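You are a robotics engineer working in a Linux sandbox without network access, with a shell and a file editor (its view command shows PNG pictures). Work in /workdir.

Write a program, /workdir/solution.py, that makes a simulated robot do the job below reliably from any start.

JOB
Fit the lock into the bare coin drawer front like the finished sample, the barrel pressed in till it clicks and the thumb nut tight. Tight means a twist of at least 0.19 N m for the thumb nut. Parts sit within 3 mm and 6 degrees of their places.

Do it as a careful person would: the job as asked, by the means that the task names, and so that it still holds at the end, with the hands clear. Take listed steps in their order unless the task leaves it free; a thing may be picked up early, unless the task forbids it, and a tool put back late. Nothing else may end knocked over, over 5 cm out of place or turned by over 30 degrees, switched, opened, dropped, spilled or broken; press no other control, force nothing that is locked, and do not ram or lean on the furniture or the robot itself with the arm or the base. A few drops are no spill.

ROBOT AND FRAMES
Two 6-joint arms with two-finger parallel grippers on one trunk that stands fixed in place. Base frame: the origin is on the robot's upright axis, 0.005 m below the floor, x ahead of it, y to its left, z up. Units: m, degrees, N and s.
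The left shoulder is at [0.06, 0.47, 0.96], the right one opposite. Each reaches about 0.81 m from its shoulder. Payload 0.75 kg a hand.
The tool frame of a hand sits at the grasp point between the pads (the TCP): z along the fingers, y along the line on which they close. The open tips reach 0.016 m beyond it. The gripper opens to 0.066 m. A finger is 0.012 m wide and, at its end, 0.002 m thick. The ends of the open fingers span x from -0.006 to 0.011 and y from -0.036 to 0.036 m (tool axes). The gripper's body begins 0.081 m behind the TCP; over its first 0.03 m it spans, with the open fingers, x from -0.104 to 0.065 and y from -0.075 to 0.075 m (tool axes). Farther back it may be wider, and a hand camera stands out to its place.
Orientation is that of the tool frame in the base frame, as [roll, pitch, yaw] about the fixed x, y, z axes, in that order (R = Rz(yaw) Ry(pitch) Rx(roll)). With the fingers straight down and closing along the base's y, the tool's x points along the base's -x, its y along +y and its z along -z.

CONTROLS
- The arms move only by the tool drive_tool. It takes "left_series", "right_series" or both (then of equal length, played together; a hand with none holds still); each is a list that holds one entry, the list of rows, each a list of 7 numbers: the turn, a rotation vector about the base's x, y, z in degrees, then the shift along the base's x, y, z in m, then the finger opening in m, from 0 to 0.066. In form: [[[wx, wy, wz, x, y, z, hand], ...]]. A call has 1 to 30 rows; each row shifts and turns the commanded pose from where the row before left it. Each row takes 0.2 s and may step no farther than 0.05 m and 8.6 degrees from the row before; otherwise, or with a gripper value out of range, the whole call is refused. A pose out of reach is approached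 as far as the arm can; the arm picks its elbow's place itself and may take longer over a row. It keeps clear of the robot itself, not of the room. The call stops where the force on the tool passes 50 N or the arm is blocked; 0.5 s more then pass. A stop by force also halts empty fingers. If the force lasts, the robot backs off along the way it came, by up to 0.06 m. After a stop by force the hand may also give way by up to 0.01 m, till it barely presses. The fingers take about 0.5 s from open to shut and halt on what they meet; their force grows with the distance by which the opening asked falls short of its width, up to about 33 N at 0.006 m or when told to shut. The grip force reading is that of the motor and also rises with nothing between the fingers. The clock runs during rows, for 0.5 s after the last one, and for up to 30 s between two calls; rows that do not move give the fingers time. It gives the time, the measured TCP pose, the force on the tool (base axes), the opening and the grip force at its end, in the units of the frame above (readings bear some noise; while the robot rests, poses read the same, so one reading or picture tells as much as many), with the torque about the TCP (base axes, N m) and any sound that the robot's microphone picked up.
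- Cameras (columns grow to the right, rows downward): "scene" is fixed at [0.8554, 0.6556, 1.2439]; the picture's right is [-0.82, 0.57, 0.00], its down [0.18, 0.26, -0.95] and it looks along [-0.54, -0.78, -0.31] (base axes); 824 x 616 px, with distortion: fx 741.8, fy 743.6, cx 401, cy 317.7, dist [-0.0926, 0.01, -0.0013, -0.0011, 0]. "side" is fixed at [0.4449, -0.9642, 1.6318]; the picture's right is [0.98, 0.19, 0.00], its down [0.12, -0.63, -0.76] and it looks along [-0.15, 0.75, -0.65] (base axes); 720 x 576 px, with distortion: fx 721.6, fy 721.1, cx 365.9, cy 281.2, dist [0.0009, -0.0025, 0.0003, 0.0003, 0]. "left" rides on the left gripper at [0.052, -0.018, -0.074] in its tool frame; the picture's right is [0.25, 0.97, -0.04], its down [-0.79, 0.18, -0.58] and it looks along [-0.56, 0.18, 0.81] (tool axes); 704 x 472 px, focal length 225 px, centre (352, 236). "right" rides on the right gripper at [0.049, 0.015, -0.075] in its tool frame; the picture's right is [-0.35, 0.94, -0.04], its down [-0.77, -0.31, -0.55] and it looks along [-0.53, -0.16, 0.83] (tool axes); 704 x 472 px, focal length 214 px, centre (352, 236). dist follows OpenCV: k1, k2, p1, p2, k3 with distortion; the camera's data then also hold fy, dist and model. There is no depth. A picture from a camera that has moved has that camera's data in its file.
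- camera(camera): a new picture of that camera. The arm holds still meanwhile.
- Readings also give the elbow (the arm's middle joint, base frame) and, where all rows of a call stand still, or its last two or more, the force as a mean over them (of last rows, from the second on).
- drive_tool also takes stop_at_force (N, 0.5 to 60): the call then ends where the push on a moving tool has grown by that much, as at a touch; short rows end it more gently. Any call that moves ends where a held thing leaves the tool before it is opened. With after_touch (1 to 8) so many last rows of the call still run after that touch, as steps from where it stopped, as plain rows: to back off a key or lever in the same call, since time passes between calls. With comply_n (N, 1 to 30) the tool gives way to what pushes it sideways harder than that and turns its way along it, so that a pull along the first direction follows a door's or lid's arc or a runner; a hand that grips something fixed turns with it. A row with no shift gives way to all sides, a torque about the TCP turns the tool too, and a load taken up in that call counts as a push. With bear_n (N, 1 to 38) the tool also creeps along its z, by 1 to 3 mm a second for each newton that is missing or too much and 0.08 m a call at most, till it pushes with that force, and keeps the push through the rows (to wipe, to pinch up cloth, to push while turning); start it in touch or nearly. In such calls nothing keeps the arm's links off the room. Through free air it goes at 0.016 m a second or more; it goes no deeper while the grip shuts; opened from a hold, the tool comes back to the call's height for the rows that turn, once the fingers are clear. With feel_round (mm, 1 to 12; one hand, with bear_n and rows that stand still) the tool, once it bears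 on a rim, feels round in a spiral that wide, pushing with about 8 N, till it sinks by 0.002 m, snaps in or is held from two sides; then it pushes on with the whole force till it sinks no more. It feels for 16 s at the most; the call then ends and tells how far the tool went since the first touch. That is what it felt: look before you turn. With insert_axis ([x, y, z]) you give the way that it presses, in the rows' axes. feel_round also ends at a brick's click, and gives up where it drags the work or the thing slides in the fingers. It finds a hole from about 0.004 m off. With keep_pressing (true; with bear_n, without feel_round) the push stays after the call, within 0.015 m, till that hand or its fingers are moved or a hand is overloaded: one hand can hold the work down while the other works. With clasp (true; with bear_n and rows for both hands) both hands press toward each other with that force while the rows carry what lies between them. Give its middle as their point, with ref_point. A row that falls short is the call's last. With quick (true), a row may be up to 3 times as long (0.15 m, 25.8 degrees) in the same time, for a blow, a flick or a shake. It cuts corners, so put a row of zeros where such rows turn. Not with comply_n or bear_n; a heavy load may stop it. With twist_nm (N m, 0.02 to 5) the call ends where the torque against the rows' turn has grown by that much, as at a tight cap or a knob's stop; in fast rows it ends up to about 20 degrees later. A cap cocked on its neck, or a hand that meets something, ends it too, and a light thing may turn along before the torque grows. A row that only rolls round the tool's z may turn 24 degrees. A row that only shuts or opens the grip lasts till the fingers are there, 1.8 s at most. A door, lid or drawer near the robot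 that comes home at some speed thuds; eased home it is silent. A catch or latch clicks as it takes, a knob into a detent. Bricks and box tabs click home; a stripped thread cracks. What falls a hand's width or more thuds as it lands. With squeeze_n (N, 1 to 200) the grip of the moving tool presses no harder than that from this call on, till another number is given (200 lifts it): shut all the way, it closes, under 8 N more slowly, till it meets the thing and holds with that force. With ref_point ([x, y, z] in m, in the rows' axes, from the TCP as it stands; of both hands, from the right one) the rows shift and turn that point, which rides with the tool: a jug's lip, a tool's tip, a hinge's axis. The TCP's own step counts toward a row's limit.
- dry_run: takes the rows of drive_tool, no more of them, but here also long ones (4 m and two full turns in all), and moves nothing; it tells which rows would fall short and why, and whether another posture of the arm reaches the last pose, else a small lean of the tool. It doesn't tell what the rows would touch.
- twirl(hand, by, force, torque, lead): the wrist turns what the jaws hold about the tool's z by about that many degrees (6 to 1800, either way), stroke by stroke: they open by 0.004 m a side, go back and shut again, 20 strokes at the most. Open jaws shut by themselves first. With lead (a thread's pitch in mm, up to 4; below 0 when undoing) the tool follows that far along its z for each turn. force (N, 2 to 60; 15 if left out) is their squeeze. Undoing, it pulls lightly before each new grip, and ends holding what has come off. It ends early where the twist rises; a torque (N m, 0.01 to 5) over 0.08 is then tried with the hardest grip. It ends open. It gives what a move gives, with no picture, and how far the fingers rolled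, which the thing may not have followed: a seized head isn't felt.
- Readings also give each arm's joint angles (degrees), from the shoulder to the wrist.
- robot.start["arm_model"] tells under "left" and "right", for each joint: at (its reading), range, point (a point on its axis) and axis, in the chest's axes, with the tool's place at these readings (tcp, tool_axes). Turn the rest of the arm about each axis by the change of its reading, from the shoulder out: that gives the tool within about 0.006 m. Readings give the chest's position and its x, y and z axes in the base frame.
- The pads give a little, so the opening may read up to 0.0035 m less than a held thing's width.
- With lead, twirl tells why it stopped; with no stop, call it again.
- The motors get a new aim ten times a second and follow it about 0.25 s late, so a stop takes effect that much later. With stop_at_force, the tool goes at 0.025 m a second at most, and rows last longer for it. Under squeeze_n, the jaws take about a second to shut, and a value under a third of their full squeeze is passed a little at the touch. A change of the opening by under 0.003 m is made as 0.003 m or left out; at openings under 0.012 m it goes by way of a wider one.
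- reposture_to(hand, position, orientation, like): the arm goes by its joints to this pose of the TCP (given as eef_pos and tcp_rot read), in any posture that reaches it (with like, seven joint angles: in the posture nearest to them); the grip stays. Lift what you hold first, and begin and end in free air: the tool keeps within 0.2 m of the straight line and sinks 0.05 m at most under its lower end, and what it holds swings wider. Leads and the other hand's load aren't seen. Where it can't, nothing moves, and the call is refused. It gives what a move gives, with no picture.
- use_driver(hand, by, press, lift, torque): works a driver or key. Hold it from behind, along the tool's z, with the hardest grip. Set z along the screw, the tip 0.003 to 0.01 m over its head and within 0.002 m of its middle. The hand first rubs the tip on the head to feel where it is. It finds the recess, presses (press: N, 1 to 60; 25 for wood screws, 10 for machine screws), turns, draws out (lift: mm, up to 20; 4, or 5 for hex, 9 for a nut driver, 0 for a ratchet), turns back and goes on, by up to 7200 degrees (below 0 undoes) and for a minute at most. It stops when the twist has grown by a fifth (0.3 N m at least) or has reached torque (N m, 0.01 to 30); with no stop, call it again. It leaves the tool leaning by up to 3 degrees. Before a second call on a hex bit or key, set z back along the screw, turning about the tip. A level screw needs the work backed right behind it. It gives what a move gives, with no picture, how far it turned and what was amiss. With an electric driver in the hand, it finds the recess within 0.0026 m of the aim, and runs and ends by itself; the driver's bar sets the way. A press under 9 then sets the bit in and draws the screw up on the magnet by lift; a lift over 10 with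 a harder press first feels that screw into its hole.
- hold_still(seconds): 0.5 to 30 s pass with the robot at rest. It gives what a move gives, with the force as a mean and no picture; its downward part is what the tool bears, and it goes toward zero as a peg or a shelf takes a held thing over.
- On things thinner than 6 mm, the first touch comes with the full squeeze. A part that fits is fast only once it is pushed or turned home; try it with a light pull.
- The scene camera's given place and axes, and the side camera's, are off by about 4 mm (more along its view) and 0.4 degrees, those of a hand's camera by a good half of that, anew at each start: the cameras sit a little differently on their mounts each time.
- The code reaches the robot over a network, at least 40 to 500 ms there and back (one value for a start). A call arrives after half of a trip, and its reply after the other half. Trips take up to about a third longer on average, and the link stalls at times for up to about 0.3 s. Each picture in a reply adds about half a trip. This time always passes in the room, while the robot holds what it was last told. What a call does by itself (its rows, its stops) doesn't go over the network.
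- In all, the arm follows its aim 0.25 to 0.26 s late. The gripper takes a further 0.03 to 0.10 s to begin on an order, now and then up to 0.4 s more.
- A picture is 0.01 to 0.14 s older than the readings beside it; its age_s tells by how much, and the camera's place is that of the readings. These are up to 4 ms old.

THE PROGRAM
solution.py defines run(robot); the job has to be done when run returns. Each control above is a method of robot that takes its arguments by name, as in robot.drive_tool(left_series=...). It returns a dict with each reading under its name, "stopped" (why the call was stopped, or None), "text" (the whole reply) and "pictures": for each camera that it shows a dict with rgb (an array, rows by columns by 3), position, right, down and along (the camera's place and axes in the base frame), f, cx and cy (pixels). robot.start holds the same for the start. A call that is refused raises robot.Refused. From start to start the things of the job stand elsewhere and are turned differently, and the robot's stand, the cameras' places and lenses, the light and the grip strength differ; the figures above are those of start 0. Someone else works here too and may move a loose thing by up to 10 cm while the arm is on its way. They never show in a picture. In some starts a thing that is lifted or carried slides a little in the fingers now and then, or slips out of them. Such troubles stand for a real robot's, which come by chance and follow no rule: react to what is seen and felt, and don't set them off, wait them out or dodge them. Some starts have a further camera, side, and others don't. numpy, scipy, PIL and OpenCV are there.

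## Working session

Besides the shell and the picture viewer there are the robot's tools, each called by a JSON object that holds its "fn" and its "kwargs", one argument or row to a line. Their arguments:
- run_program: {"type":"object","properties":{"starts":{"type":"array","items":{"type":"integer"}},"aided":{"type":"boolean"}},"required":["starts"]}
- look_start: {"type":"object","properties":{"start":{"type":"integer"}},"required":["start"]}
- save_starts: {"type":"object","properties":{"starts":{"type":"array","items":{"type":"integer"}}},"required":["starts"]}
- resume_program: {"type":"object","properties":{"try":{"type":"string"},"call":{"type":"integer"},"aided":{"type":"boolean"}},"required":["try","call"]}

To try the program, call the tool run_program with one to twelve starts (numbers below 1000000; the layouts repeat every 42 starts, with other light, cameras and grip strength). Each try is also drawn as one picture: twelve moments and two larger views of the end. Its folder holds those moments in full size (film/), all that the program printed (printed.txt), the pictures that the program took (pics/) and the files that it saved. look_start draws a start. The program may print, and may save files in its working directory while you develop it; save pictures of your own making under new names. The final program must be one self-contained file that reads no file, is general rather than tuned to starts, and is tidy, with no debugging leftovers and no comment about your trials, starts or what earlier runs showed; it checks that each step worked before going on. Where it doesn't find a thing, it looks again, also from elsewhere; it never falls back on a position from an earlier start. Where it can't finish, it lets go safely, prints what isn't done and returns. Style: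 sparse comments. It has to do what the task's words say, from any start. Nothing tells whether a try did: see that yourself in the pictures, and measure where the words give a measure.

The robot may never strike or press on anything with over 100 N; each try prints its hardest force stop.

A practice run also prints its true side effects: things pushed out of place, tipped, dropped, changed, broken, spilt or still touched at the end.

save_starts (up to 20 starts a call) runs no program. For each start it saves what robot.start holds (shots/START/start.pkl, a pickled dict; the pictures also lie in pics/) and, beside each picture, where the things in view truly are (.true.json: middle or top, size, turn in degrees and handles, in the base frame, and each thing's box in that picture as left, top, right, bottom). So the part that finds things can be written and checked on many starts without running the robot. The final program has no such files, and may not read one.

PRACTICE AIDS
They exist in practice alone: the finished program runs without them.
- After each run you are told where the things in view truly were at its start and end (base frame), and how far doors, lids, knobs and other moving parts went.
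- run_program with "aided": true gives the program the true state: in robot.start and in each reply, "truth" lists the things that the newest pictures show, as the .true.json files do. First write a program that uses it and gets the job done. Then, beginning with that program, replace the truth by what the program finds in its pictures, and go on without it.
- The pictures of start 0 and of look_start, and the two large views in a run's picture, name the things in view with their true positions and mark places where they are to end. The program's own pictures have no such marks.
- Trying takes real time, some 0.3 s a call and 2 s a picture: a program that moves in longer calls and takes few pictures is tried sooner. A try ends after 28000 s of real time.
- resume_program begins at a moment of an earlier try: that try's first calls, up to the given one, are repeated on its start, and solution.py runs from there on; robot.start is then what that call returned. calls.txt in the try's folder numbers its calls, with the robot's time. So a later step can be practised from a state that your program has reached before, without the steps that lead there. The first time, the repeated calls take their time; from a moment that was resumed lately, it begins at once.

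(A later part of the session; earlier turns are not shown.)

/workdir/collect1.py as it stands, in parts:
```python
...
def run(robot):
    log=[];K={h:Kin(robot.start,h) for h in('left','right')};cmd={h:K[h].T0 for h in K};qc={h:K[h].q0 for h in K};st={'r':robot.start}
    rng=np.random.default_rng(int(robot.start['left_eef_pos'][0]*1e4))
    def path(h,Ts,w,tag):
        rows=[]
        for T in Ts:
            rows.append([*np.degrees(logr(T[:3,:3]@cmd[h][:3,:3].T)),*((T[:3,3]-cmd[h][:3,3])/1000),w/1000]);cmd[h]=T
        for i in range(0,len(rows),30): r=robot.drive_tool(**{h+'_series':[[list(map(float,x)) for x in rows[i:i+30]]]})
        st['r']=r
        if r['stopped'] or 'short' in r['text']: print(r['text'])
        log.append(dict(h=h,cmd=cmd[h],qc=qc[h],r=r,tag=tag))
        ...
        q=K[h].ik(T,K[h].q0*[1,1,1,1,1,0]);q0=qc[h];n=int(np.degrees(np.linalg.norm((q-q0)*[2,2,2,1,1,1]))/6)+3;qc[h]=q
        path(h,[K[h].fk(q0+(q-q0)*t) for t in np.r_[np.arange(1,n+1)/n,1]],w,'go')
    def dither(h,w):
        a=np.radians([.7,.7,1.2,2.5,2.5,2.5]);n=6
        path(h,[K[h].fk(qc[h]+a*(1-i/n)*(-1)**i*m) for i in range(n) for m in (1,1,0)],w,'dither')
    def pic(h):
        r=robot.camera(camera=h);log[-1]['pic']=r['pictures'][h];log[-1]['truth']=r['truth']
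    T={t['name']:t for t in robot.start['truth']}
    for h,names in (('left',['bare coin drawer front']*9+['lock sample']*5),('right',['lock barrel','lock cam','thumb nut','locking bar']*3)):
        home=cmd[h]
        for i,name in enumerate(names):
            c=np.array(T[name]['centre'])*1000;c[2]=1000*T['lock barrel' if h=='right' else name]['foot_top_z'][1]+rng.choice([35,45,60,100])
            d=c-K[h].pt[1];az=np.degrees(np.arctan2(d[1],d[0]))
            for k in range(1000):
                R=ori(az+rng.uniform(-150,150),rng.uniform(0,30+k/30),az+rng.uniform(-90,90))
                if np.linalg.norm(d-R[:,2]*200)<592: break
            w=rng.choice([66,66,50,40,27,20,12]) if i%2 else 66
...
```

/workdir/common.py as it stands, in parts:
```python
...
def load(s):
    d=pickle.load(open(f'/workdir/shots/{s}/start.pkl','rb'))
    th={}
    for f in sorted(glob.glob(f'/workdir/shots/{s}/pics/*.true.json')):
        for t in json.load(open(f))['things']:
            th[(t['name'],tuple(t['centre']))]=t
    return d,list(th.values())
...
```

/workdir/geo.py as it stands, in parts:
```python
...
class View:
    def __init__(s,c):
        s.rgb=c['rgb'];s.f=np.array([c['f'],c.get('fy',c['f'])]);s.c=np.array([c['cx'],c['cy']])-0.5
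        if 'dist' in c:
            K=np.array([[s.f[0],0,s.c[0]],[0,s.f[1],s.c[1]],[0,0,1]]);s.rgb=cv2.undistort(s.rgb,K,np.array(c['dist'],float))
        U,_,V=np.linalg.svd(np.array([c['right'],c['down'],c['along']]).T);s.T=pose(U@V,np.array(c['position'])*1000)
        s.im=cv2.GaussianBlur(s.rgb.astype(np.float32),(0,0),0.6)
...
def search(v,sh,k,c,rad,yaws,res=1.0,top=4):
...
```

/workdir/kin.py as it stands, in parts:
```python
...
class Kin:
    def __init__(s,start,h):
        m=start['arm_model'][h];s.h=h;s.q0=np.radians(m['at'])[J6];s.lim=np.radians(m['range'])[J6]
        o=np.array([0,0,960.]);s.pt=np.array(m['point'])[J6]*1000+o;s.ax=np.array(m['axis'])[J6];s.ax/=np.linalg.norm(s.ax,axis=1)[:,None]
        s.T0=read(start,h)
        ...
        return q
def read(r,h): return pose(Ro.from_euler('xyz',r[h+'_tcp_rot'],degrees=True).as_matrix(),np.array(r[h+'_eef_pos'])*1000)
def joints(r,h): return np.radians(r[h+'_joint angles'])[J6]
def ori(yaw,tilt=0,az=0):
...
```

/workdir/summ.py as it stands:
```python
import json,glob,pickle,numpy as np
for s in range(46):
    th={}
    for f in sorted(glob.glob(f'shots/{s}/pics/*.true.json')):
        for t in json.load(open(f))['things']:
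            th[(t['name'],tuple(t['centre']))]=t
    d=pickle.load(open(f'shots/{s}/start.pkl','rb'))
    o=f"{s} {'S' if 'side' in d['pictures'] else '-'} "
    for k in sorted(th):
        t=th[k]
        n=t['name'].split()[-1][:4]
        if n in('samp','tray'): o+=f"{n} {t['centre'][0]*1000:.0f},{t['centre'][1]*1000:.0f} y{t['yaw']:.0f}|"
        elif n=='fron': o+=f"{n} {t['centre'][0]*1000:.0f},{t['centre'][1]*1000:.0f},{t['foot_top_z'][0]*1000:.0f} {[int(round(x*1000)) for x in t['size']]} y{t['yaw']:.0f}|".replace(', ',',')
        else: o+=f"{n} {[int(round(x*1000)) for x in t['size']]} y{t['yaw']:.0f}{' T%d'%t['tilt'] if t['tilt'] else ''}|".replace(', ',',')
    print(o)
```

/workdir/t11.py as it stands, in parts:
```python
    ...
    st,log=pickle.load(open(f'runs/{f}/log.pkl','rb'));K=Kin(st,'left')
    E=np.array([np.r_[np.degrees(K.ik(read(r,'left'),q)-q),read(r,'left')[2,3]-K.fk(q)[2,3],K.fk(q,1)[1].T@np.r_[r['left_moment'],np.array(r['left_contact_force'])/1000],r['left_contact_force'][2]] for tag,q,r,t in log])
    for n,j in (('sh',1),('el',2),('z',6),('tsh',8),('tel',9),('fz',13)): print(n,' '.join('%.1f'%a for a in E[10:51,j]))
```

```bash
cd /workdir && mkdir -p old src && mv t?.py t1?.py summ.py collect1.py old/
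cat > src/a_geo.py <<'E'
"""Fit the lock into the coin drawer front: barrel, two bars, cam and thumb nut.

Outline models of the parts are matched to the pictures. A Kalman filter over these
matches holds the parts' poses together with the errors of the arms and cameras.
Lengths are in mm and angles in radians.
"""
import cv2
import numpy as np
from scipy import fft
from scipy.ndimage import maximum_filter1d
from scipy.spatial import ConvexHull
from scipy.spatial.transform import Rotation

DEG = np.pi / 180
UP = np.array([0.0, 0.0, 1.0])
norm = np.linalg.norm

# The lock's design at nominal size; its true scale is measured.
PLATE_TOP = 12.0
HOLE_FLOOR = 4.0
LUG_TOP = 17.0
GUIDE_Y = 27.2
PIN_X = -31.6
PIN_TOP = 21.0
BAR_TOP = 11.0
SHOULDER = 19.4
BOSS_TOP = 24.5
STUD_TOP = 40.0
CAM_TOP = 5.6
NUT_TOP = 13.0
TRAY_FLOOR = 4.0
TRAY_RIM = 14.0
RAIL_TOP = 12.0
TIP = np.array([3.0, 0.0, 15.0])


# ---------------------------------------------------------------- geometry

def rot(vector):
    return cv2.Rodrigues(np.asarray(vector, float))[0]


def rotvec(R):
    return Rotation.from_matrix(R).as_rotvec()


def pose(R=np.eye(3), p=(0, 0, 0)):
    T = np.eye(4)
    T[:3, :3], T[:3, 3] = R, p
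    return T


def flat(x=0, y=0, z=0, yaw=0):
    return pose(rot(UP * yaw), (x, y, z))


def twist(v):
    return pose(rot(v[:3]), v[3:])


def inv(T):
    return np.linalg.inv(T)


def apply(T, points):
    return np.asarray(points) @ T[:3, :3].T + T[:3, 3]


def heading(T):
    return np.arctan2(T[1, 0], T[0, 0])


def adjoint(T):
    A = np.zeros((6, 6))
    A[:3, :3] = A[3:, 3:] = T[:3, :3]
    A[3:, :3] = np.cross(T[:3, 3], T[:3, :3].T).T
    return A


def cross2(a, b):
    return a[..., 0] * b[..., 1] - a[..., 1] * b[..., 0]


def rect(length, width, x=0, y=0):
    return np.array([[-1, -1], [1, -1], [1, 1], [-1, 1]]) * (length / 2, width / 2) + (x, y)


def circle(diameter, x=0, y=0, n=12):
    a = np.arange(n) * 2 * np.pi / n
    return np.c_[np.cos(a), np.sin(a)] * diameter / 2 + (x, y)


def walls(outline):
    along = np.roll(outline, -1, 0) - outline
    out = np.c_[along[:, 1], -along[:, 0]] / norm(along, axis=1)[:, None]
    return np.c_[out, np.zeros(len(out)), -(out * outline).sum(1)]


class Shape:
    """Convex solids, with points sampled along the edges that show in pictures."""

    def __init__(self):
        self.samples = np.zeros((0, 7))  # point, half step along the edge, free margin needed
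        self.solids = []
        self.cylinders = []

    def line(self, a, b, margin=0):
        a, b = np.array(a, float), np.array(b, float)
        length = norm(b - a)
        n = max(1, round(min(length / 2, 6 + length / 5)))
        rows = [[*(a + (b - a) * (i + 0.5) / n), *((b - a) / n / 2), margin] for i in range(n)]
        self.samples = np.r_[self.samples, rows]

    def ring(self, outline, z, margin=0):
        for a, b in zip(outline, np.roll(outline, -1, 0)):
            self.line((*a, z), (*b, z), margin)
        return self

    def prism(self, outline, low, high, holes=(), foot=True, margin=0):
        for z in (low, high) if foot else (high,):
            for ring in (outline, *holes):
                self.ring(ring, z, margin)
        if len(outline) > 8:
            centre = outline.mean(0)
            self.cylinders.append((centre, norm(outline[:2].mean(0) - centre), low, high))
        else:
            for corner in outline:
                self.line((*corner, low), (*corner, high), margin)
        planes = np.r_[walls(outline), [[0, 0, 1, -high], [0, 0, -1, low]]]
        self.solids.append((planes, [walls(hole) for hole in holes]))
        return self

    def hull(self, points):
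        self.solids.append((np.unique(ConvexHull(points).equations.round(6), axis=0), []))

    def edges(self, eye):
        rows = [self.samples]
        for centre, radius, low, high in self.cylinders:
            d = eye[:2] - centre
            spread = np.arccos(min(radius / norm(d), 0.999))
            for a in np.arctan2(d[1], d[0]) + np.array([-spread, spread]):
                x, y = centre + radius * np.array([np.cos(a), np.sin(a)])
                step = (high - low) / 6
                rows.append([[x, y, low + step * (i + 0.5), 0, 0, step / 2, 0] for i in range(6)])
        return np.concatenate(rows)

    def hides(self, points, eye, grow):
        hidden = np.zeros(len(points), bool)
        rays = eye - points
        for planes, holes in self.solids:
            rate = rays @ planes[:, :3].T + 1e-9
            t = (grow - points @ planes[:, :3].T - planes[:, 3]) / rate
            enter = np.where(rate < 0, t, 0).max(1, initial=0)
            leave = np.where(rate > 0, t, 1).min(1, initial=1)
            hit = enter < leave
            for hole in holes:
                ends = points + rays * np.stack([enter, leave])[..., None]
                hit &= (ends @ hole[:, :3].T + hole[:, 3] + grow > 0).any((0, 2))
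            hidden |= hit
        return hidden

    def distance(self, points):
        return np.min([(points @ p[:, :3].T + p[:, 3]).max(-1) for p, _ in self.solids], axis=0)


def front_shape():
    shape = Shape().prism(rect(120, 87.9), HOLE_FLOOR, PLATE_TOP, [rect(22.1, 22.1)], foot=False)
    shape.ring(rect(21.8, 21.8), HOLE_FLOOR)
    for side in (1, -1):
        for x in (-1.5, 53.9):
            for y in (GUIDE_Y - 8.1, GUIDE_Y + 8.1):
                shape.prism(rect(8.5, 2.65, side * x, side * y), PLATE_TOP, LUG_TOP, margin=6)
        shape.prism(rect(2.7, 19, -9.6 * side, GUIDE_Y * side), PLATE_TOP, LUG_TOP, margin=6)
    return shape


def barrel_shape():
    shape = Shape().prism(rect(20.2, 20.2), 0, SHOULDER).prism(rect(11, 11), SHOULDER, BOSS_TOP)
    return shape.prism(circle(5.6), BOSS_TOP, STUD_TOP)


def bar_shape():
    outline = np.array([[-39, -5.9], [35.4, -5.9], [39, -1.9], [39, 1.9], [35.4, 5.9], [-39, 5.9]])
    return Shape().prism(outline, 0, BAR_TOP).prism(circle(5.45, PIN_X), BAR_TOP, PIN_TOP)


def cam_shape():
    holes = [rect(12.1, 12.1), circle(8.3, 0, GUIDE_Y), circle(8.3, 0, -GUIDE_Y)]
    return Shape().prism(rect(21.9, 74), 0, CAM_TOP, holes)


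def nut_shape():
    return Shape().prism(circle(26.6, n=36), 0, NUT_TOP, [circle(6.7)])


def finger_shape(opening):
    shape = Shape()
    for side in (1, -1):
        def place(points):
            return (np.array(points) + (0, opening / 2, 0)) * (1, side, 1)
        tip = place([(x, y, TIP[2]) for y in (0.05, 2.73) for x in (7.48, -1.48)])
        root = place([(x, y, -45) for y in (5.96, 28.94) for x in (19.88, -23.27)])
        for a, b in ((tip[0], tip[1]), (tip[1], tip[0]), (tip[1], root[1]),
                     (tip[2], 0.4 * tip[2] + 0.6 * root[2])):
            shape.line(a, b)
        shape.hull(np.r_[tip, root])
        knuckle = ((19.9, -45), (28, -52), (30, -58), (27, -63), (-18, -63), (-23.3, -45.1))
        shape.hull(place([(x, y, z) for x, z in knuckle for y in (6.5, 32)]))
    return shape
E
cat > src/b_vision.py <<'E'


# ---------------------------------------------------------------- pictures

def camera_pose(picture):
    u, _, v = np.linalg.svd(np.array([picture[k] for k in ("right", "down", "along")]).T)
    return pose(u @ v, np.array(picture["position"]) * 1000)


def sample(image, pixels):
    pixels = pixels.astype(np.float32)
    return cv2.remap(image, pixels[..., 0], pixels[..., 1], cv2.INTER_LINEAR,
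                     borderMode=cv2.BORDER_REPLICATE)


def edge_field(image):
    """Edge directions as doubled angles, with a strength that hardly depends on contrast."""
    gx, gy = cv2.Sobel(image, cv2.CV_32F, 1, 0) / 8, cv2.Sobel(image, cv2.CV_32F, 0, 1) / 8
    mean = np.full((1, 3), 1 / 3)
    xx, yy, xy = (cv2.transform(p, mean) for p in (gx * gx, gy * gy, gx * gy))
    power = xx + yy
    return (xx - yy + 2j * xy) / (power + 9 + 0.3 * cv2.GaussianBlur(power, (0, 0), 3))


class View:
    """One picture. Poses are those of a shape in the camera's frame, with its scale."""

    def __init__(self, picture, camera):
        self.camera = camera
        self.focal = np.array([picture["f"], picture.get("fy", picture["f"])], np.float32)
        self.centre = np.array([picture["cx"], picture["cy"]], np.float32) - 0.5
        rgb = np.asarray(picture["rgb"], np.uint8)
        if "dist" in picture:
            K = np.r_[np.c_[np.diag(self.focal), self.centre], [UP]]
            rgb = cv2.undistort(rgb, K, np.array(picture["dist"], float))
        self.image = cv2.GaussianBlur(rgb.astype(np.float32), (0, 0), 0.6)
        self.size = np.array(rgb.shape[1::-1])
        self.maps = {}

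    def project(self, points):
        return points[..., :2] / np.maximum(points[..., 2:], 1) * self.focal + self.centre

    def shows(self, points, others=()):
        pixels = self.project(points)
        clear = (points[:, 2] > 10) & ((pixels > 3) & (pixels < self.size - 4)).all(1)
        for shape, T, grow in others:
            back = inv(T)
            clear[clear] = ~shape.hides(apply(back, points[clear]), back[:3, 3], grow)
        return clear

    def outline(self, shape, T, others=()):
        """The visible edge samples, their normals in the picture and the free room beside them."""
        eye = inv(T)[:3, 3]
        edges = shape.edges(eye)
        edges = edges[self.shows(apply(T, edges[:, :3]), [(shape, T, -0.25), *others])]
        points = apply(T, edges[:, :3])
        pixels = self.project(points)
        along = self.project(apply(T, edges[:, :3] + edges[:, 3:6])) - pixels
        length = norm(along, axis=1) + 1e-9
        normals = np.c_[-along[:, 1], along[:, 0]] / length[:, None]
        between = pixels[None] - pixels[:, None]
        slant = cross2(normals[:, None], along[None]) + 1e-12
        gap = cross2(between, along[None]) / slant
        meets = abs(cross2(between, normals[:, None]) / slant) < 1.1
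        room = np.stack([np.where(meets & (s * gap > 0.4), s * gap, 99).min(1, initial=99)
                         for s in (-1, 1)], axis=1)
        needed = np.maximum(3.5, edges[:, 6] * self.focal[0] / points[:, 2])
        keep = (room.max(1) > needed) & (length > 0.4)
        return edges[keep], normals[keep], room[keep]

    def match(self, pixels, normals, room, reach):
        """Offset and quality of the best edge along each normal, with quiet picture beside it."""
        steps = np.arange(-reach - 7, reach + 7.01, 0.5)
        lines = pixels[:, None] + normals[:, None] * steps[:, None]
        along = np.c_[normals[:, 1], -normals[:, 0]][:, None]
        strips = sum(sample(self.image, lines + k * along) for k in (-1.5, -0.5, 0.5, 1.5)) / 4
        slope = norm(strips[:, 2:] - strips[:, :-2], axis=2) / 1.73
        steps = steps[14:-14]

        def at(k):
            return slope[:, 13 + k:13 + k + len(steps)]
        before, here, after = at(-1), at(0), at(1)
        busy = np.max([at(sign * k) * (room[:, [side]] > k / 2 + 1.5)
                       for side, sign in enumerate((-1, 1)) for k in range(3, 13)], axis=0)
        near = maximum_filter1d(slope, 11, axis=1)[:, 13:-13]
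        quality = here ** 2 / (0.75 * here ** 2 + 1.5 * busy ** 2 + 0.25 * near ** 2 + 16)
        quality *= (here >= before) & (here > after)
        best = np.arange(len(pixels)), (quality * np.exp(-(steps / reach) ** 2)).argmax(1)
        bend = np.minimum(before - 2 * here + after, -1e-6)
        return steps[best[1]] + np.clip(0.25 * (before - after) / bend, -1, 1)[best], quality[best]

    def refine(self, shape, T, spread, others, x):
        """Fit the twist x of prior covariance spread; gives score, x and its information."""
        prior = inv(spread)
        for step, reach in enumerate((4, 3, 2, 2)):
            if step % 2 == 0:
                edges, normals, room = self.outline(shape, T @ twist(x), others)
            if len(edges) < 10:
                return 0.0, x, np.zeros((6, 6))

            def pixels(v):
                return self.project(apply(T @ twist(v), edges[:, :3]))
            now = pixels(x)
            offset, quality = self.match(now, normals, room, reach)
            J = np.array([((pixels(x + d) - now) * normals).sum(1) for d in np.eye(6) * 1e-4]).T * 1e4
            for _ in range(4):
                weight = quality / (1 + (offset / (0.3 * reach)) ** 2) * 250 / (len(edges) + 80)
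                information = J.T @ (J * weight[:, None])
                change = np.linalg.solve(information + prior, J.T @ (weight * offset) - prior @ x)
                x, offset = x + change, offset - J @ change
        score = (quality * (abs(offset) < 1)).sum() / (len(edges) + 5) - 0.002 * x @ prior @ x
        return score, x, information

    def edge_maps(self, blur):
        if not self.maps:
            field = edge_field(self.image)
            for b in range(8):
                strength = np.maximum((field * complex(np.exp(-0.25j * np.pi * b))).real, 0)
                self.maps.setdefault(0, []).append((255 * strength ** 2).astype(np.uint8))
        if blur not in self.maps:
            self.maps[blur] = np.array([
                cv2.GaussianBlur(cv2.dilate(m, np.ones((blur, blur))), (0, 0), blur / 2)
                for m in self.maps[0]])
        return self.maps[blur]

    def guesses(self, shape, T, spread, others, rng):
        """Starting twists for refine, from a coarse-to-fine particle search."""
        edges, normals, _ = self.outline(shape, T, others)
        if len(edges) < 10:
            return []
        some = rng.permutation(len(edges))[:160]
        points = edges[some, :3].astype(np.float32)
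        bins = np.round(np.arctan2(normals[some, 1], normals[some, 0]) * 8 / np.pi).astype(int) % 8
        root = np.linalg.cholesky(spread)
        now = self.project(apply(T, points))
        J = np.array([(self.project(apply(T @ twist(d), points)) - now).ravel()
                      for d in root.T * 1e-3]) * 1e3
        motion = J @ J.T / len(points)
        scatter = np.sqrt(np.trace(motion))
        count = int(np.clip(120 * scatter, 300, 1500))
        swarm = rng.normal(size=(2 * count, 6)) * 1.2
        for blur, step, keep in ((7, 6, 100), (7, 4, 80), (5, 3, 60), (5, 2, 50),
                                 (3, 1.5, 40), (3, 1, 30), (1, 0.7, 20), (1, 0.5, 20)):
            if step > max(scatter, 1):
                continue
            x = swarm @ root.T
            R = (T[:3, :3] @ Rotation.from_rotvec(x[:, :3]).as_matrix()).astype(np.float32)
            seen = R @ points.T + apply(T, x[:, 3:]).astype(np.float32)[..., None]
            u, v = (np.clip(seen[:, i] / seen[:, 2] * self.focal[i] + (self.centre[i] + 0.5),
                            0, int(self.size[i]) - 1).astype(int) for i in (0, 1))
            score = self.edge_maps(blur)[bins, v, u].mean(1) / 255 - 0.002 * (swarm ** 2).sum(1)
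            best = swarm[np.argsort(-score)[:keep]]
            jitter = np.linalg.cholesky(inv(3 * motion / step ** 2 + 2 * np.eye(6)))
            swarm = np.r_[best, rng.choice(best, count) + rng.normal(size=(count, 6)) @ jitter.T]
        rival = norm((best - best[0]) @ J, axis=1).argmax()
        return [root @ best[0], root @ best[rival], np.zeros(6)]
E
cat > src/c_scene.py <<'E'


# ---------------------------------------------------------------- estimation

def sigmas(tilt, turn, across, height):
    return np.array([tilt * DEG, tilt * DEG, turn * DEG, across, across, height])


class Frame:
    """A pose relative to a parent frame, with six entries in the filter's state."""

    def __init__(self, name, shape=None):
        self.name, self.shape = name, shape
        self.parent, self.local, self.slot = None, np.eye(4), None

    def world(self):
        return self.parent.world() @ self.local if self.parent else self.local

    def twists(self):
        return adjoint(self.world())

    def correct(self, change):
        self.local = self.local @ twist(change)


class Scene:
    """Kalman filter over all frames and the lock's scale (state entry 0)."""

    def __init__(self):
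        self.scale = 1.0
        self.frames = []
        self.cov = np.array([[0.04 ** 2]])
        self.rng = np.random.default_rng(0)

    def put(self, frame, parent, local, sigma):
        if frame.slot is None:
            frame.slot = slice(len(self.cov), len(self.cov) + 6)
            self.cov = np.pad(self.cov, (0, 6))
            self.frames.append(frame)
        frame.parent, frame.local = parent, local
        self.cov[frame.slot] = self.cov[:, frame.slot] = 0
        self.loosen(frame, sigma)
        return frame

    def attach(self, frame, parent, sigma):
        self.put(frame, parent, inv(parent.world()) @ frame.world(), sigma)

    def loosen(self, frame, sigma):
        self.cov[frame.slot, frame.slot] += np.diag(np.square(sigma))

    def fade(self, frame, kept, sigma):
        """Let a passing error decay toward zero."""
        frame.local = twist(kept * np.r_[rotvec(frame.local[:3, :3]), frame.local[:3, 3]])
        self.cov[frame.slot] *= kept
        self.cov[:, frame.slot] *= kept
        self.loosen(frame, sigma * np.sqrt(1 - kept ** 2))

    def jacobian(self, frame):
        J = np.zeros((6, len(self.cov)))
        while frame:
            J[:, frame.slot] = frame.twists()
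            frame = frame.parent
        return J

    def sized(self, frame):
        k = self.scale if isinstance(frame, Part) else 1
        return frame.world() @ np.diag([k, k, k, 1])

    def occluders(self, view, but=None):
        back = inv(view.camera.world())
        return [(f.shape, back @ self.sized(f), 0.5 if isinstance(f, Part) else 1.0)
                for f in self.frames if f.shape and f.parent and f is not but]

    def predict(self, view, frame):
        """The frame's pose in the view, its derivative by the state and its covariance."""
        T = inv(view.camera.world()) @ self.sized(frame)
        J = adjoint(inv(frame.world())) @ (self.jacobian(frame) - self.jacobian(view.camera))
        if isinstance(frame, Part):
            J[3:] /= self.scale
            J[3:, 0] = inv(T)[:3, 3]
        return T, J, J @ self.cov @ J.T + np.diag(sigmas(0.2, 0.15, 0.15, 0.25) ** 2)

    def observe(self, view, frame, needed=0.3):
        """Match the frame's shape; a score of at least needed goes into the filter."""
        T, J, spread = self.predict(view, frame)
        args = frame.shape, T, spread, self.occluders(view, frame)
        fits = [view.refine(*args, x) for x in view.guesses(*args, self.rng)]
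        if not fits:
            return 0.0
        score, x, information = max(fits, key=lambda fit: fit[0])
        if score >= needed:
            gain = self.cov @ J.T @ inv(spread)
            self.cov -= gain @ (spread - inv(inv(spread) + information)) @ gain.T
            self.cov = (self.cov + self.cov.T) / 2
            change = gain @ x
            self.scale *= np.exp(change[0])
            for other in self.frames:
                other.correct(change[other.slot])
        return score
E
cat > src/d_arm.py <<'E'


# ---------------------------------------------------------------- arms

class Arm(Frame):
    """One arm. As a frame it is the tool pose from the joint readings plus their estimated offsets."""

    JOINTS = [0, 1, 3, 4, 5, 6]
    REACH = 592.0  # shoulder to wrist, a little short of stretched out
    SLACK = sigmas(0.35, 0.3, 0.7, 0.7)

    def __init__(self, robot, side, scene):
        super().__init__(side)
        self.robot, self.scene = robot, scene
        start, model = robot.start, robot.start["arm_model"][side]
        self.zero = np.radians(model["at"])[self.JOINTS]
        self.points = (np.array(model["point"])[self.JOINTS] + start["chest position"]) * 1000
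        axes = np.array(model["axis"])[self.JOINTS]
        self.axes = axes / norm(axes, axis=1)[:, None]
        self.shoulder = self.points[1]
        self.home = self.aim = self.tool_reading(start)
        self.wrist = apply(inv(self.home), self.points[4])
        self.joints, self.offsets = self.zero, np.zeros(6)
        self.opening = 66.0
        scene.put(self, None, self.home, np.array([0.7, 0.8, 1.2, 2, 2.5, 2.5]) * DEG)
        self.tool = scene.put(Frame(side + " fingers"), self, np.eye(4), self.SLACK)
        mount = inv(self.home) @ camera_pose(start["pictures"][side])
        self.camera = scene.put(Frame(side), self.tool, mount, sigmas(0.25, 0.25, 2, 3))
        self.update(start)

    def forward(self, joints):
        """The tool pose and the twist of each joint about the base's origin."""
        T, twists = np.eye(4), np.zeros((2, 6, 3))
        for i, (axis, point, angle) in enumerate(zip(self.axes, self.points, joints - self.zero)):
            twists[:, i] = T[:3, :3] @ axis, apply(T, point)
            R = rot(axis * angle)
            T = T @ pose(R, point - R @ point)
        return T @ self.home, np.c_[twists[0], np.cross(twists[1], twists[0])].T

    def inverse(self, goal, joints=None):
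        if joints is None:
            out, home = ((apply(T, self.wrist) - self.shoulder)[:2] for T in (goal, self.home))
            swing = np.arctan2(cross2(home, out), home @ out) * self.axes[0, 2]
            joints = np.array([self.zero[0] + swing, 0.5, 1.1, 0, 1.5, self.roll(goal)])
        weight = np.array([200, 200, 200, 1, 1, 1])
        for _ in range(50):
            T, twists = self.forward(joints)
            rest = inv(T) @ goal
            error = np.r_[rotvec(rest[:3, :3]), rest[:3, 3]] * weight
            if norm(error) < 0.02:
                break
            J = adjoint(inv(T)) @ twists * weight[:, None]
            step = np.linalg.solve(J.T @ J + 4 * np.eye(6), J.T @ error)
            joints = joints + step * min(1, 0.3 / abs(step).max())
        return joints

    def wrist_vector(self, poses):
        return poses[..., :3, :3] @ self.wrist + poses[..., :3, 3] - self.shoulder

    def roll(self, poses):
        """The last joint's angle, roughly: zero with the camera toward the shoulder."""
        back = -self.wrist_vector(poses) * (1, 1, 0)
        x, y = ((back * poses[..., :3, i]).sum(-1) for i in (0, 1))
        return np.arctan2(y, x)

    def within_reach(self, T):
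        out = self.wrist_vector(T)
        excess = norm(out[:2]) - np.sqrt(max((self.REACH + 6) ** 2 - out[2] ** 2, 1))
        return flat(*(-max(excess, 0) * out[:2] / norm(out[:2]))) @ T

    def twists(self):
        return self.joint_twists

    def correct(self, change):
        self.offsets = self.offsets + change
        self.local, self.joint_twists = self.forward(self.joints + self.offsets)

    def tool_reading(self, reply):
        R = Rotation.from_euler("xyz", reply[self.name + "_tcp_rot"], degrees=True).as_matrix()
        return pose(R, np.array(reply[self.name + "_eef_pos"]) * 1000)

    def update(self, reply):
        self.reading = self.tool_reading(reply)
        self.width = reply[self.name + "_width"] * 1000
        self.force = np.array(reply[self.name + "_contact_force"])
        self.moment = np.array(reply[self.name + "_moment"])
        joints = self.inverse(self.reading, np.radians(reply[self.name + "_joint angles"])[self.JOINTS])
        self.scene.fade(self.tool, 0.95 * np.exp(-3 * norm(joints - self.joints)), self.SLACK)
        self.scene.loosen(self, np.full(6, 0.1 * DEG * np.sqrt(norm(joints - self.joints))))
        self.joints = joints
        self.correct(0)
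        self.tool.shape = finger_shape(self.width)

    def drive(self, aims, opening=None, **options):
        """Play a list of commanded poses, one row each or more where the step is long."""
        if opening is not None:
            self.opening = float(np.clip(opening, 0, 66))
        rows = []
        for aim in aims:
            turn = rotvec(aim[:3, :3] @ self.aim[:3, :3].T) / DEG
            shift = (aim[:3, 3] - self.aim[:3, 3]) / 1000
            n = int(max(norm(turn) / 8.4, norm(shift) / 0.048)) + 1
            rows += [np.r_[turn / n, shift / n, self.opening / 1000].tolist()] * n
            self.aim = aim
        for i in range(0, len(rows), 30):
            reply = self.robot.drive_tool(**{self.name + "_series": [rows[i:i + 30]]}, **options)
            self.update(reply)
            if reply["stopped"] or "short by" in reply["text"] or "bear_n" in options:
                self.aim = self.reading
                break
        return reply

    def grip(self, opening):
        return self.drive([self.aim] * 2, opening)

    def as_read(self, goal):
        """What the arm reads when its tool is truly at goal."""
        joints = self.inverse(self.within_reach(goal @ inv(self.tool.local)))
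        return self.forward(joints - self.offsets)[0]

    def move(self, goal, opening=None, step=30):
        """A straight move through free air, good to about a centimetre in height."""
        target = self.as_read(goal)
        rise = target[2, 3] - self.reading[2, 3]
        end = self.within_reach(flat(z=14 if rise > 5 else 6) @ target)
        first, last = self.inverse(self.aim, self.joints), self.inverse(end)
        last[5] = np.clip(last[5], -170 * DEG, 170 * DEG)
        begin, shift = self.aim[:3, 3], end[:3, 3] - self.aim[:3, 3]
        turn = max(abs(last - first).max(), norm(rotvec(end[:3, :3] @ self.aim[:3, :3].T)))
        n = int(max(norm(shift) / step, turn / (7.5 * DEG))) + 1
        shares = np.cumsum([0.5] + [1] * (n - 1) + [0.35, 0.15]) / n
        self.drive([self.within_reach(pose(self.forward(first + (last - first) * s)[0][:3, :3],
                                           begin + shift * s)) for s in shares], opening)
        # The command cannot be read back, so its record is pulled toward where the arm ends up.
        drift = (self.reading[:3, 3] - self.aim[:3, 3]) * (0.5, 0.5, 0)
        lean = rotvec(self.reading[:3, :3] @ self.aim[:3, :3].T)
        self.aim = pose(rot(0.5 * lean) @ self.aim[:3, :3], self.aim[:3, 3] + drift)

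    def shifted(self, shift, turn=(0, 0, 0), about=None):
        """The aim after a small shift and a turn about a point in the room."""
        lever = np.zeros(3) if about is None else self.tool.world()[:3, 3] - about
        R = rot(turn)
        return pose(R @ self.aim[:3, :3], self.aim[:3, 3] + shift + R @ lever - lever)

    def tip(self):
        return apply(self.tool.world(), TIP)
E
cat > src/dev.py <<'E'


# ================================================================ DEV ONLY
import pickle, os, time, sys, traceback
np.set_printoptions(precision=1, suppress=True, linewidth=220, floatmode="fixed")
cv2.setNumThreads(1)
DEV = dict(n=0, job=None, log=None, truth={})
def log(*a):
    if DEV["log"] is None: DEV["log"] = open("log.txt", "w", buffering=1)
    print("#%d" % DEV["n"], *a, file=DEV["log"])
class Spy:
    def __init__(s, robot): s.r = robot; s.start = robot.start; s.Refused = robot.Refused
    def __getstate__(s): return {}
    def __getattr__(s, name):
        if name.startswith("__") or name == "r": raise AttributeError(name)
        def call(**kw):
            if name == "camera" or DEV.get("dirty"): save("after")
            DEV["dirty"] = name == "camera"
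            r = getattr(s.r, name)(**kw); DEV["n"] += 1; DEV["last"] = r
            if r.get("truth"): DEV["truth"] = r["truth"]
            if name != "camera":
                h = kw.get("hand") or ("left" if "left_series" in kw else "right")
                extra = [l for l in r["text"].split("\n") if not l.startswith(("left_", "right_", "clock", "chest", "left joints", "right joints"))]
                fs = [f.name for f in traceback.extract_stack()[-5:-1] if f.name != "drive"]
                log("   ", "/".join(fs), "t%.0f" % r["clock"], np.array(r[h + "_eef_pos"]) * 1000, "F", np.array(r[h + "_contact_force"]), "M", r[h + "_moment"], "w%.1f" % (r[h + "_width"] * 1000), "g%.0f" % r[h + "_gripper_force"], *(["!!", r["stopped"], extra] if extra or r["stopped"] else []))
            return r
        return call
def save(tag):
    if DEV["job"] is not None:
        os.makedirs("ck", exist_ok=True)
        import gzip, io
        class P(pickle.Pickler):
            def persistent_id(s, o):
                if isinstance(o, type) and o.__name__ in GLOBALS and GLOBALS[o.__name__] is o and o.__name__ not in ("Rotation",): return o.__name__
                if isinstance(o, View): return "None"
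        with gzip.open("ck/%03d.pkl" % DEV["n"], "wb", 1) as f: P(f).dump(DEV["job"])
def restore(path):
    import gzip
    class U(pickle.Unpickler):
        def persistent_load(s, n): return GLOBALS.get(n)
    return U(gzip.open(path)).load()
def resumed(robot, run, n):
    job = restore("/workdir/runs/%s/ck/%03d.pkl" % (run, n)); spy = Spy(robot); job.robot = spy
    for a in job.arms: a.robot = spy
    DEV.update(job=job, n=n); return job
_observe = Scene.observe
def _obs(self, view, frame, needed=0.3):
    t = time.process_time(); a = inv(view.camera.world()) @ frame.world(); s = _observe(self, view, frame, needed)
    d = inv(a) @ inv(view.camera.world()) @ frame.world()
    if needed < 1 and s > 0: log("      see", view.camera.name, frame.name, "%.2f" % s, *(["d", rotvec(d[:3, :3]) / DEG, d[:3, 3], "k%.3f" % self.scale] if s >= needed else ["--"]))
    return s
Scene.observe = _obs
GLOBALS = globals()
E
cat > mk.sh <<'E'
#!/bin/bash
cd /workdir; (echo 'import os; os.environ["OPENBLAS_NUM_THREADS"]="1"'; cat src/[a-z]_*.py src/dev.py "$@") > solution.py; cp solution.py lib.py; python -m py_compile solution.py
E
chmod +x mk.sh
cat > src/e_job.py <<'E'


class Part(Frame):
    def __init__(self, name, shape, width=0, symmetry=1):
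        super().__init__(name, shape)
        self.width, self.symmetry = width, symmetry


class Job:
    def __init__(self, robot):
        self.robot, self.scene = robot, Scene()
        self.arms = [Arm(robot, side, self.scene) for side in ("left", "right")]
        self.table = self.scene.put(Frame("table"), None, flat(z=860), sigmas(0, 0, 0, 10))
        self.front = Part("front", front_shape(), symmetry=2)
        self.barrel = Part("barrel", barrel_shape(), 20.2, 4)
        self.bars = [Part("bar", bar_shape(), 11.8) for _ in range(2)]
        self.cam = Part("cam", cam_shape(), 21.9, 2)
        self.nut = Part("nut", nut_shape(), 26.6, 12)
        self.parts = [self.barrel, *self.bars, self.cam, self.nut]

    def look(self, arm, *parts):
        view = View(self.robot.camera(camera=arm.name)["pictures"][arm.name], arm.camera)
        self.scene.observe(view, arm.tool)
        return [self.scene.observe(view, part) for part in parts]
E
cat > x1.py <<'E'

def down(yaw, tilt=0): return rot(UP*yaw) @ np.diag([-1., 1, -1]) @ rot([0, tilt, 0])
def at_tip(R, p): return pose(R, np.array(p) - R @ TIP)
def init(robot):
    job = Job(Spy(robot)); DEV["job"] = job; sc = job.scene; bars = list(job.bars)
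    for a in job.arms: sc.observe(View(robot.start["pictures"][a.name], a.camera), a.tool)
    for t in robot.start["truth"]:
        p = {"bare coin drawer front": job.front, "lock barrel": job.barrel, "lock cam": job.cam, "thumb nut": job.nut}.get(t["name"]) or (bars.pop() if t["name"] == "locking bar" else None)
        if p: sc.put(p, job.table, flat(t["centre"][0]*1000, t["centre"][1]*1000, {"front": 0, "cam": 12}.get(p.name, 4), t["yaw"]*DEG), sigmas(.05, 2, 3, {"front": .01, "cam": 1}.get(p.name, .3)))
    return job
def servo(arm, frame, point, goal, tol, ztol, n=12):
    for i in range(n):
        T, G = frame.world(), goal(); p = apply(T, point); e = apply(G, point) - p; r = rotvec(G[:3, :3] @ T[:3, :3].T)
        log("servo", e, r/DEG, "lag", arm.aim[:3, 3]-arm.reading[:3, 3])
        if norm(e[:2]) < tol and e[2] > -ztol and norm(r) < 1.5*DEG: return True
        dz = 0 if e[2] > -ztol or norm(e[:2]) > 2*tol+1 else min(e[2]+8, max(e[2], -3))
        s = np.r_[.7*e[:2], dz]; k = int(abs(dz)/5)+1
        arm.drive([arm.shifted(s*j/k, .7*r*j/k, p) for j in range(1, k+1)])
def rel(job, p):
    T = inv(job.front.world()) @ p.world(); return np.r_[T[:3, 3]/job.scene.scale, rotvec((flat(yaw=-heading(T))@T)[:3, :3])[:2]/DEG, heading(T)/DEG]
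def run(robot):
    job = init(robot); sc = job.scene; arm = job.arms[1]; b = job.barrel; f = job.front
    def best(T, n): return min((at_tip(down(i*2*np.pi/n), (0, 0, 0)) for i in range(n)), key=lambda g: abs(arm.roll(T @ g)))
    g = best(f.world(), 4); arm.move(f.world() @ flat(z=110) @ g); job.look(arm, f)
    arm.move(f.world() @ flat(z=60, yaw=1) @ g); job.look(arm, f)
    g = best(b.world(), 4); arm.move(b.world() @ flat(z=100) @ g, 36); job.look(arm, *job.parts)
    arm.move(b.world() @ flat(z=50) @ g); job.look(arm, *job.parts)
    servo(arm, arm.tool, TIP, lambda: b.world() @ flat(z=10) @ g, 1, 2); job.look(arm, *job.parts)
    servo(arm, arm.tool, TIP, lambda: b.world() @ flat(z=10) @ g, 1, 2)
    arm.grip(0); sc.attach(b, arm.tool, sigmas(2, 2, 1.5, 1)); job.look(arm, b); log("inhand", b.local[:3, 3])
    arm.move(flat(z=50) @ arm.tool.world(), step=15); job.look(arm, b); log("inhand", b.local[:3, 3])
    seat = min((flat(yaw=i*np.pi/2) for i in range(4)), key=lambda s: abs(arm.roll(f.world() @ s @ inv(b.local))))
    for z in (55, 32):
        arm.move(f.world() @ flat(z=z) @ seat @ inv(b.local)); sc.loosen(b, sigmas(1, .5, .5, .5)); job.look(arm, b, f); log("rel", rel(job, b))
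    for z in (16, 16, 5, 5):
        servo(arm, b, (0, 0, 0), lambda: f.world() @ flat(z=z) @ seat, .5, 2, 8); sc.loosen(b, sigmas(1, .5, .5, .5)); sc.loosen(f, sigmas(0, .3, .5, 0)); job.look(arm, b, f); log("rel", rel(job, b))
    for n in (8, 16, 24, 36):
        arm.drive([arm.aim]*10, bear_n=n); sc.loosen(b, sigmas(1, .5, .5, 2)); sc.loosen(f, sigmas(0, 1, 2, 0)); job.look(arm, b, f); log("rel", rel(job, b))
    arm.grip(36); sc.attach(b, f, sigmas(1, 1, 1, 2)); job.look(arm, f, b)
    arm.move(flat(z=50) @ arm.tool.world(), step=15); job.look(arm, f, b); log("rel", rel(job, b)); save("")
E
./mk.sh x1.py
```

```text
(no output)
```

{"fn": "run_program", "kwargs": {
  "starts": [14],
  "aided": true
}}

```text
start 14: the program ran to its end; ended at 80 s after 69 calls; force stops 0; side effects: cl front is still touched; picture: runs/010_start14/film.png
truly, at the start (base frame, m): bare coin drawer front middle [0.426, -0.097, 0.868], turned -94.0 degrees; locking bar middle [0.361, -0.23, 0.874], turned 99.0 degrees; locking bar middle [0.409, -0.221, 0.874], turned 89.0 degrees; lock cam middle [0.384, -0.362, 0.875], turned -60.0 degrees; lock barrel middle [0.417, -0.303, 0.883], turned -20.0 degrees; thumb nut middle [0.338, -0.312, 0.871], turned -113.0 degrees; green parts tray middle [0.391, -0.292, 0.867], turned -95.0 degrees; lock sample middle [0.426, 0.202, 0.887], turned -117.0 degrees; laundry token middle [0.579, -0.246, 0.866], turned 95.0 degrees; laundry token middle [0.588, -0.216, 0.866], turned -119.0 degrees; laundry token middle [0.576, -0.188, 0.866], turned 101.0 degrees; laundry token middle [0.62, -0.253, 0.866], turned -50.0 degrees; dollar coin middle [0.588, -0.147, 0.866], turned 116.0 degrees; quarter coin middle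 [0.609, -0.181, 0.866], turned 131.0 degrees; dollar coin middle [0.63, -0.204, 0.866], turned -87.0 degrees; coin tray middle [0.621, -0.182, 0.868], turned 85.0 degrees
truly, at the end (base frame, m): bare coin drawer front middle [0.418, -0.106, 0.879], turned -94.0 degrees; locking bar middle [0.361, -0.23, 0.874], turned 99.0 degrees; locking bar middle [0.409, -0.221, 0.874], turned 89.0 degrees; lock cam middle [0.384, -0.362, 0.875], turned -60.0 degrees; lock barrel middle [0.418, -0.106, 0.893], turned -3.0 degrees; thumb nut middle [0.338, -0.312, 0.871], turned -113.0 degrees; dollar coin middle [0.588, -0.147, 0.866], turned 116.0 degrees; laundry token middle [0.576, -0.188, 0.866], turned 101.0 degrees; laundry token middle [0.599, -0.112, 0.866], turned 173.0 degrees; green parts tray middle [0.391, -0.291, 0.867], turned -95.0 degrees; laundry token middle [0.588, -0.216, 0.866], turned -119.0 degrees; quarter coin middle [0.609, -0.181, 0.866], turned 131.0 degrees; quarter coin middle [0.622, -0.149, 0.866], turned 8.0 degrees; quarter coin middle [0.631, -0.116, 0.866], turned 93.0 degrees; room key card middle [0.583, 0.034, 0.861], turned -72.0 degrees; laundry token middle [0.579, -0.246, 0.866], turned 95.0 degrees
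```

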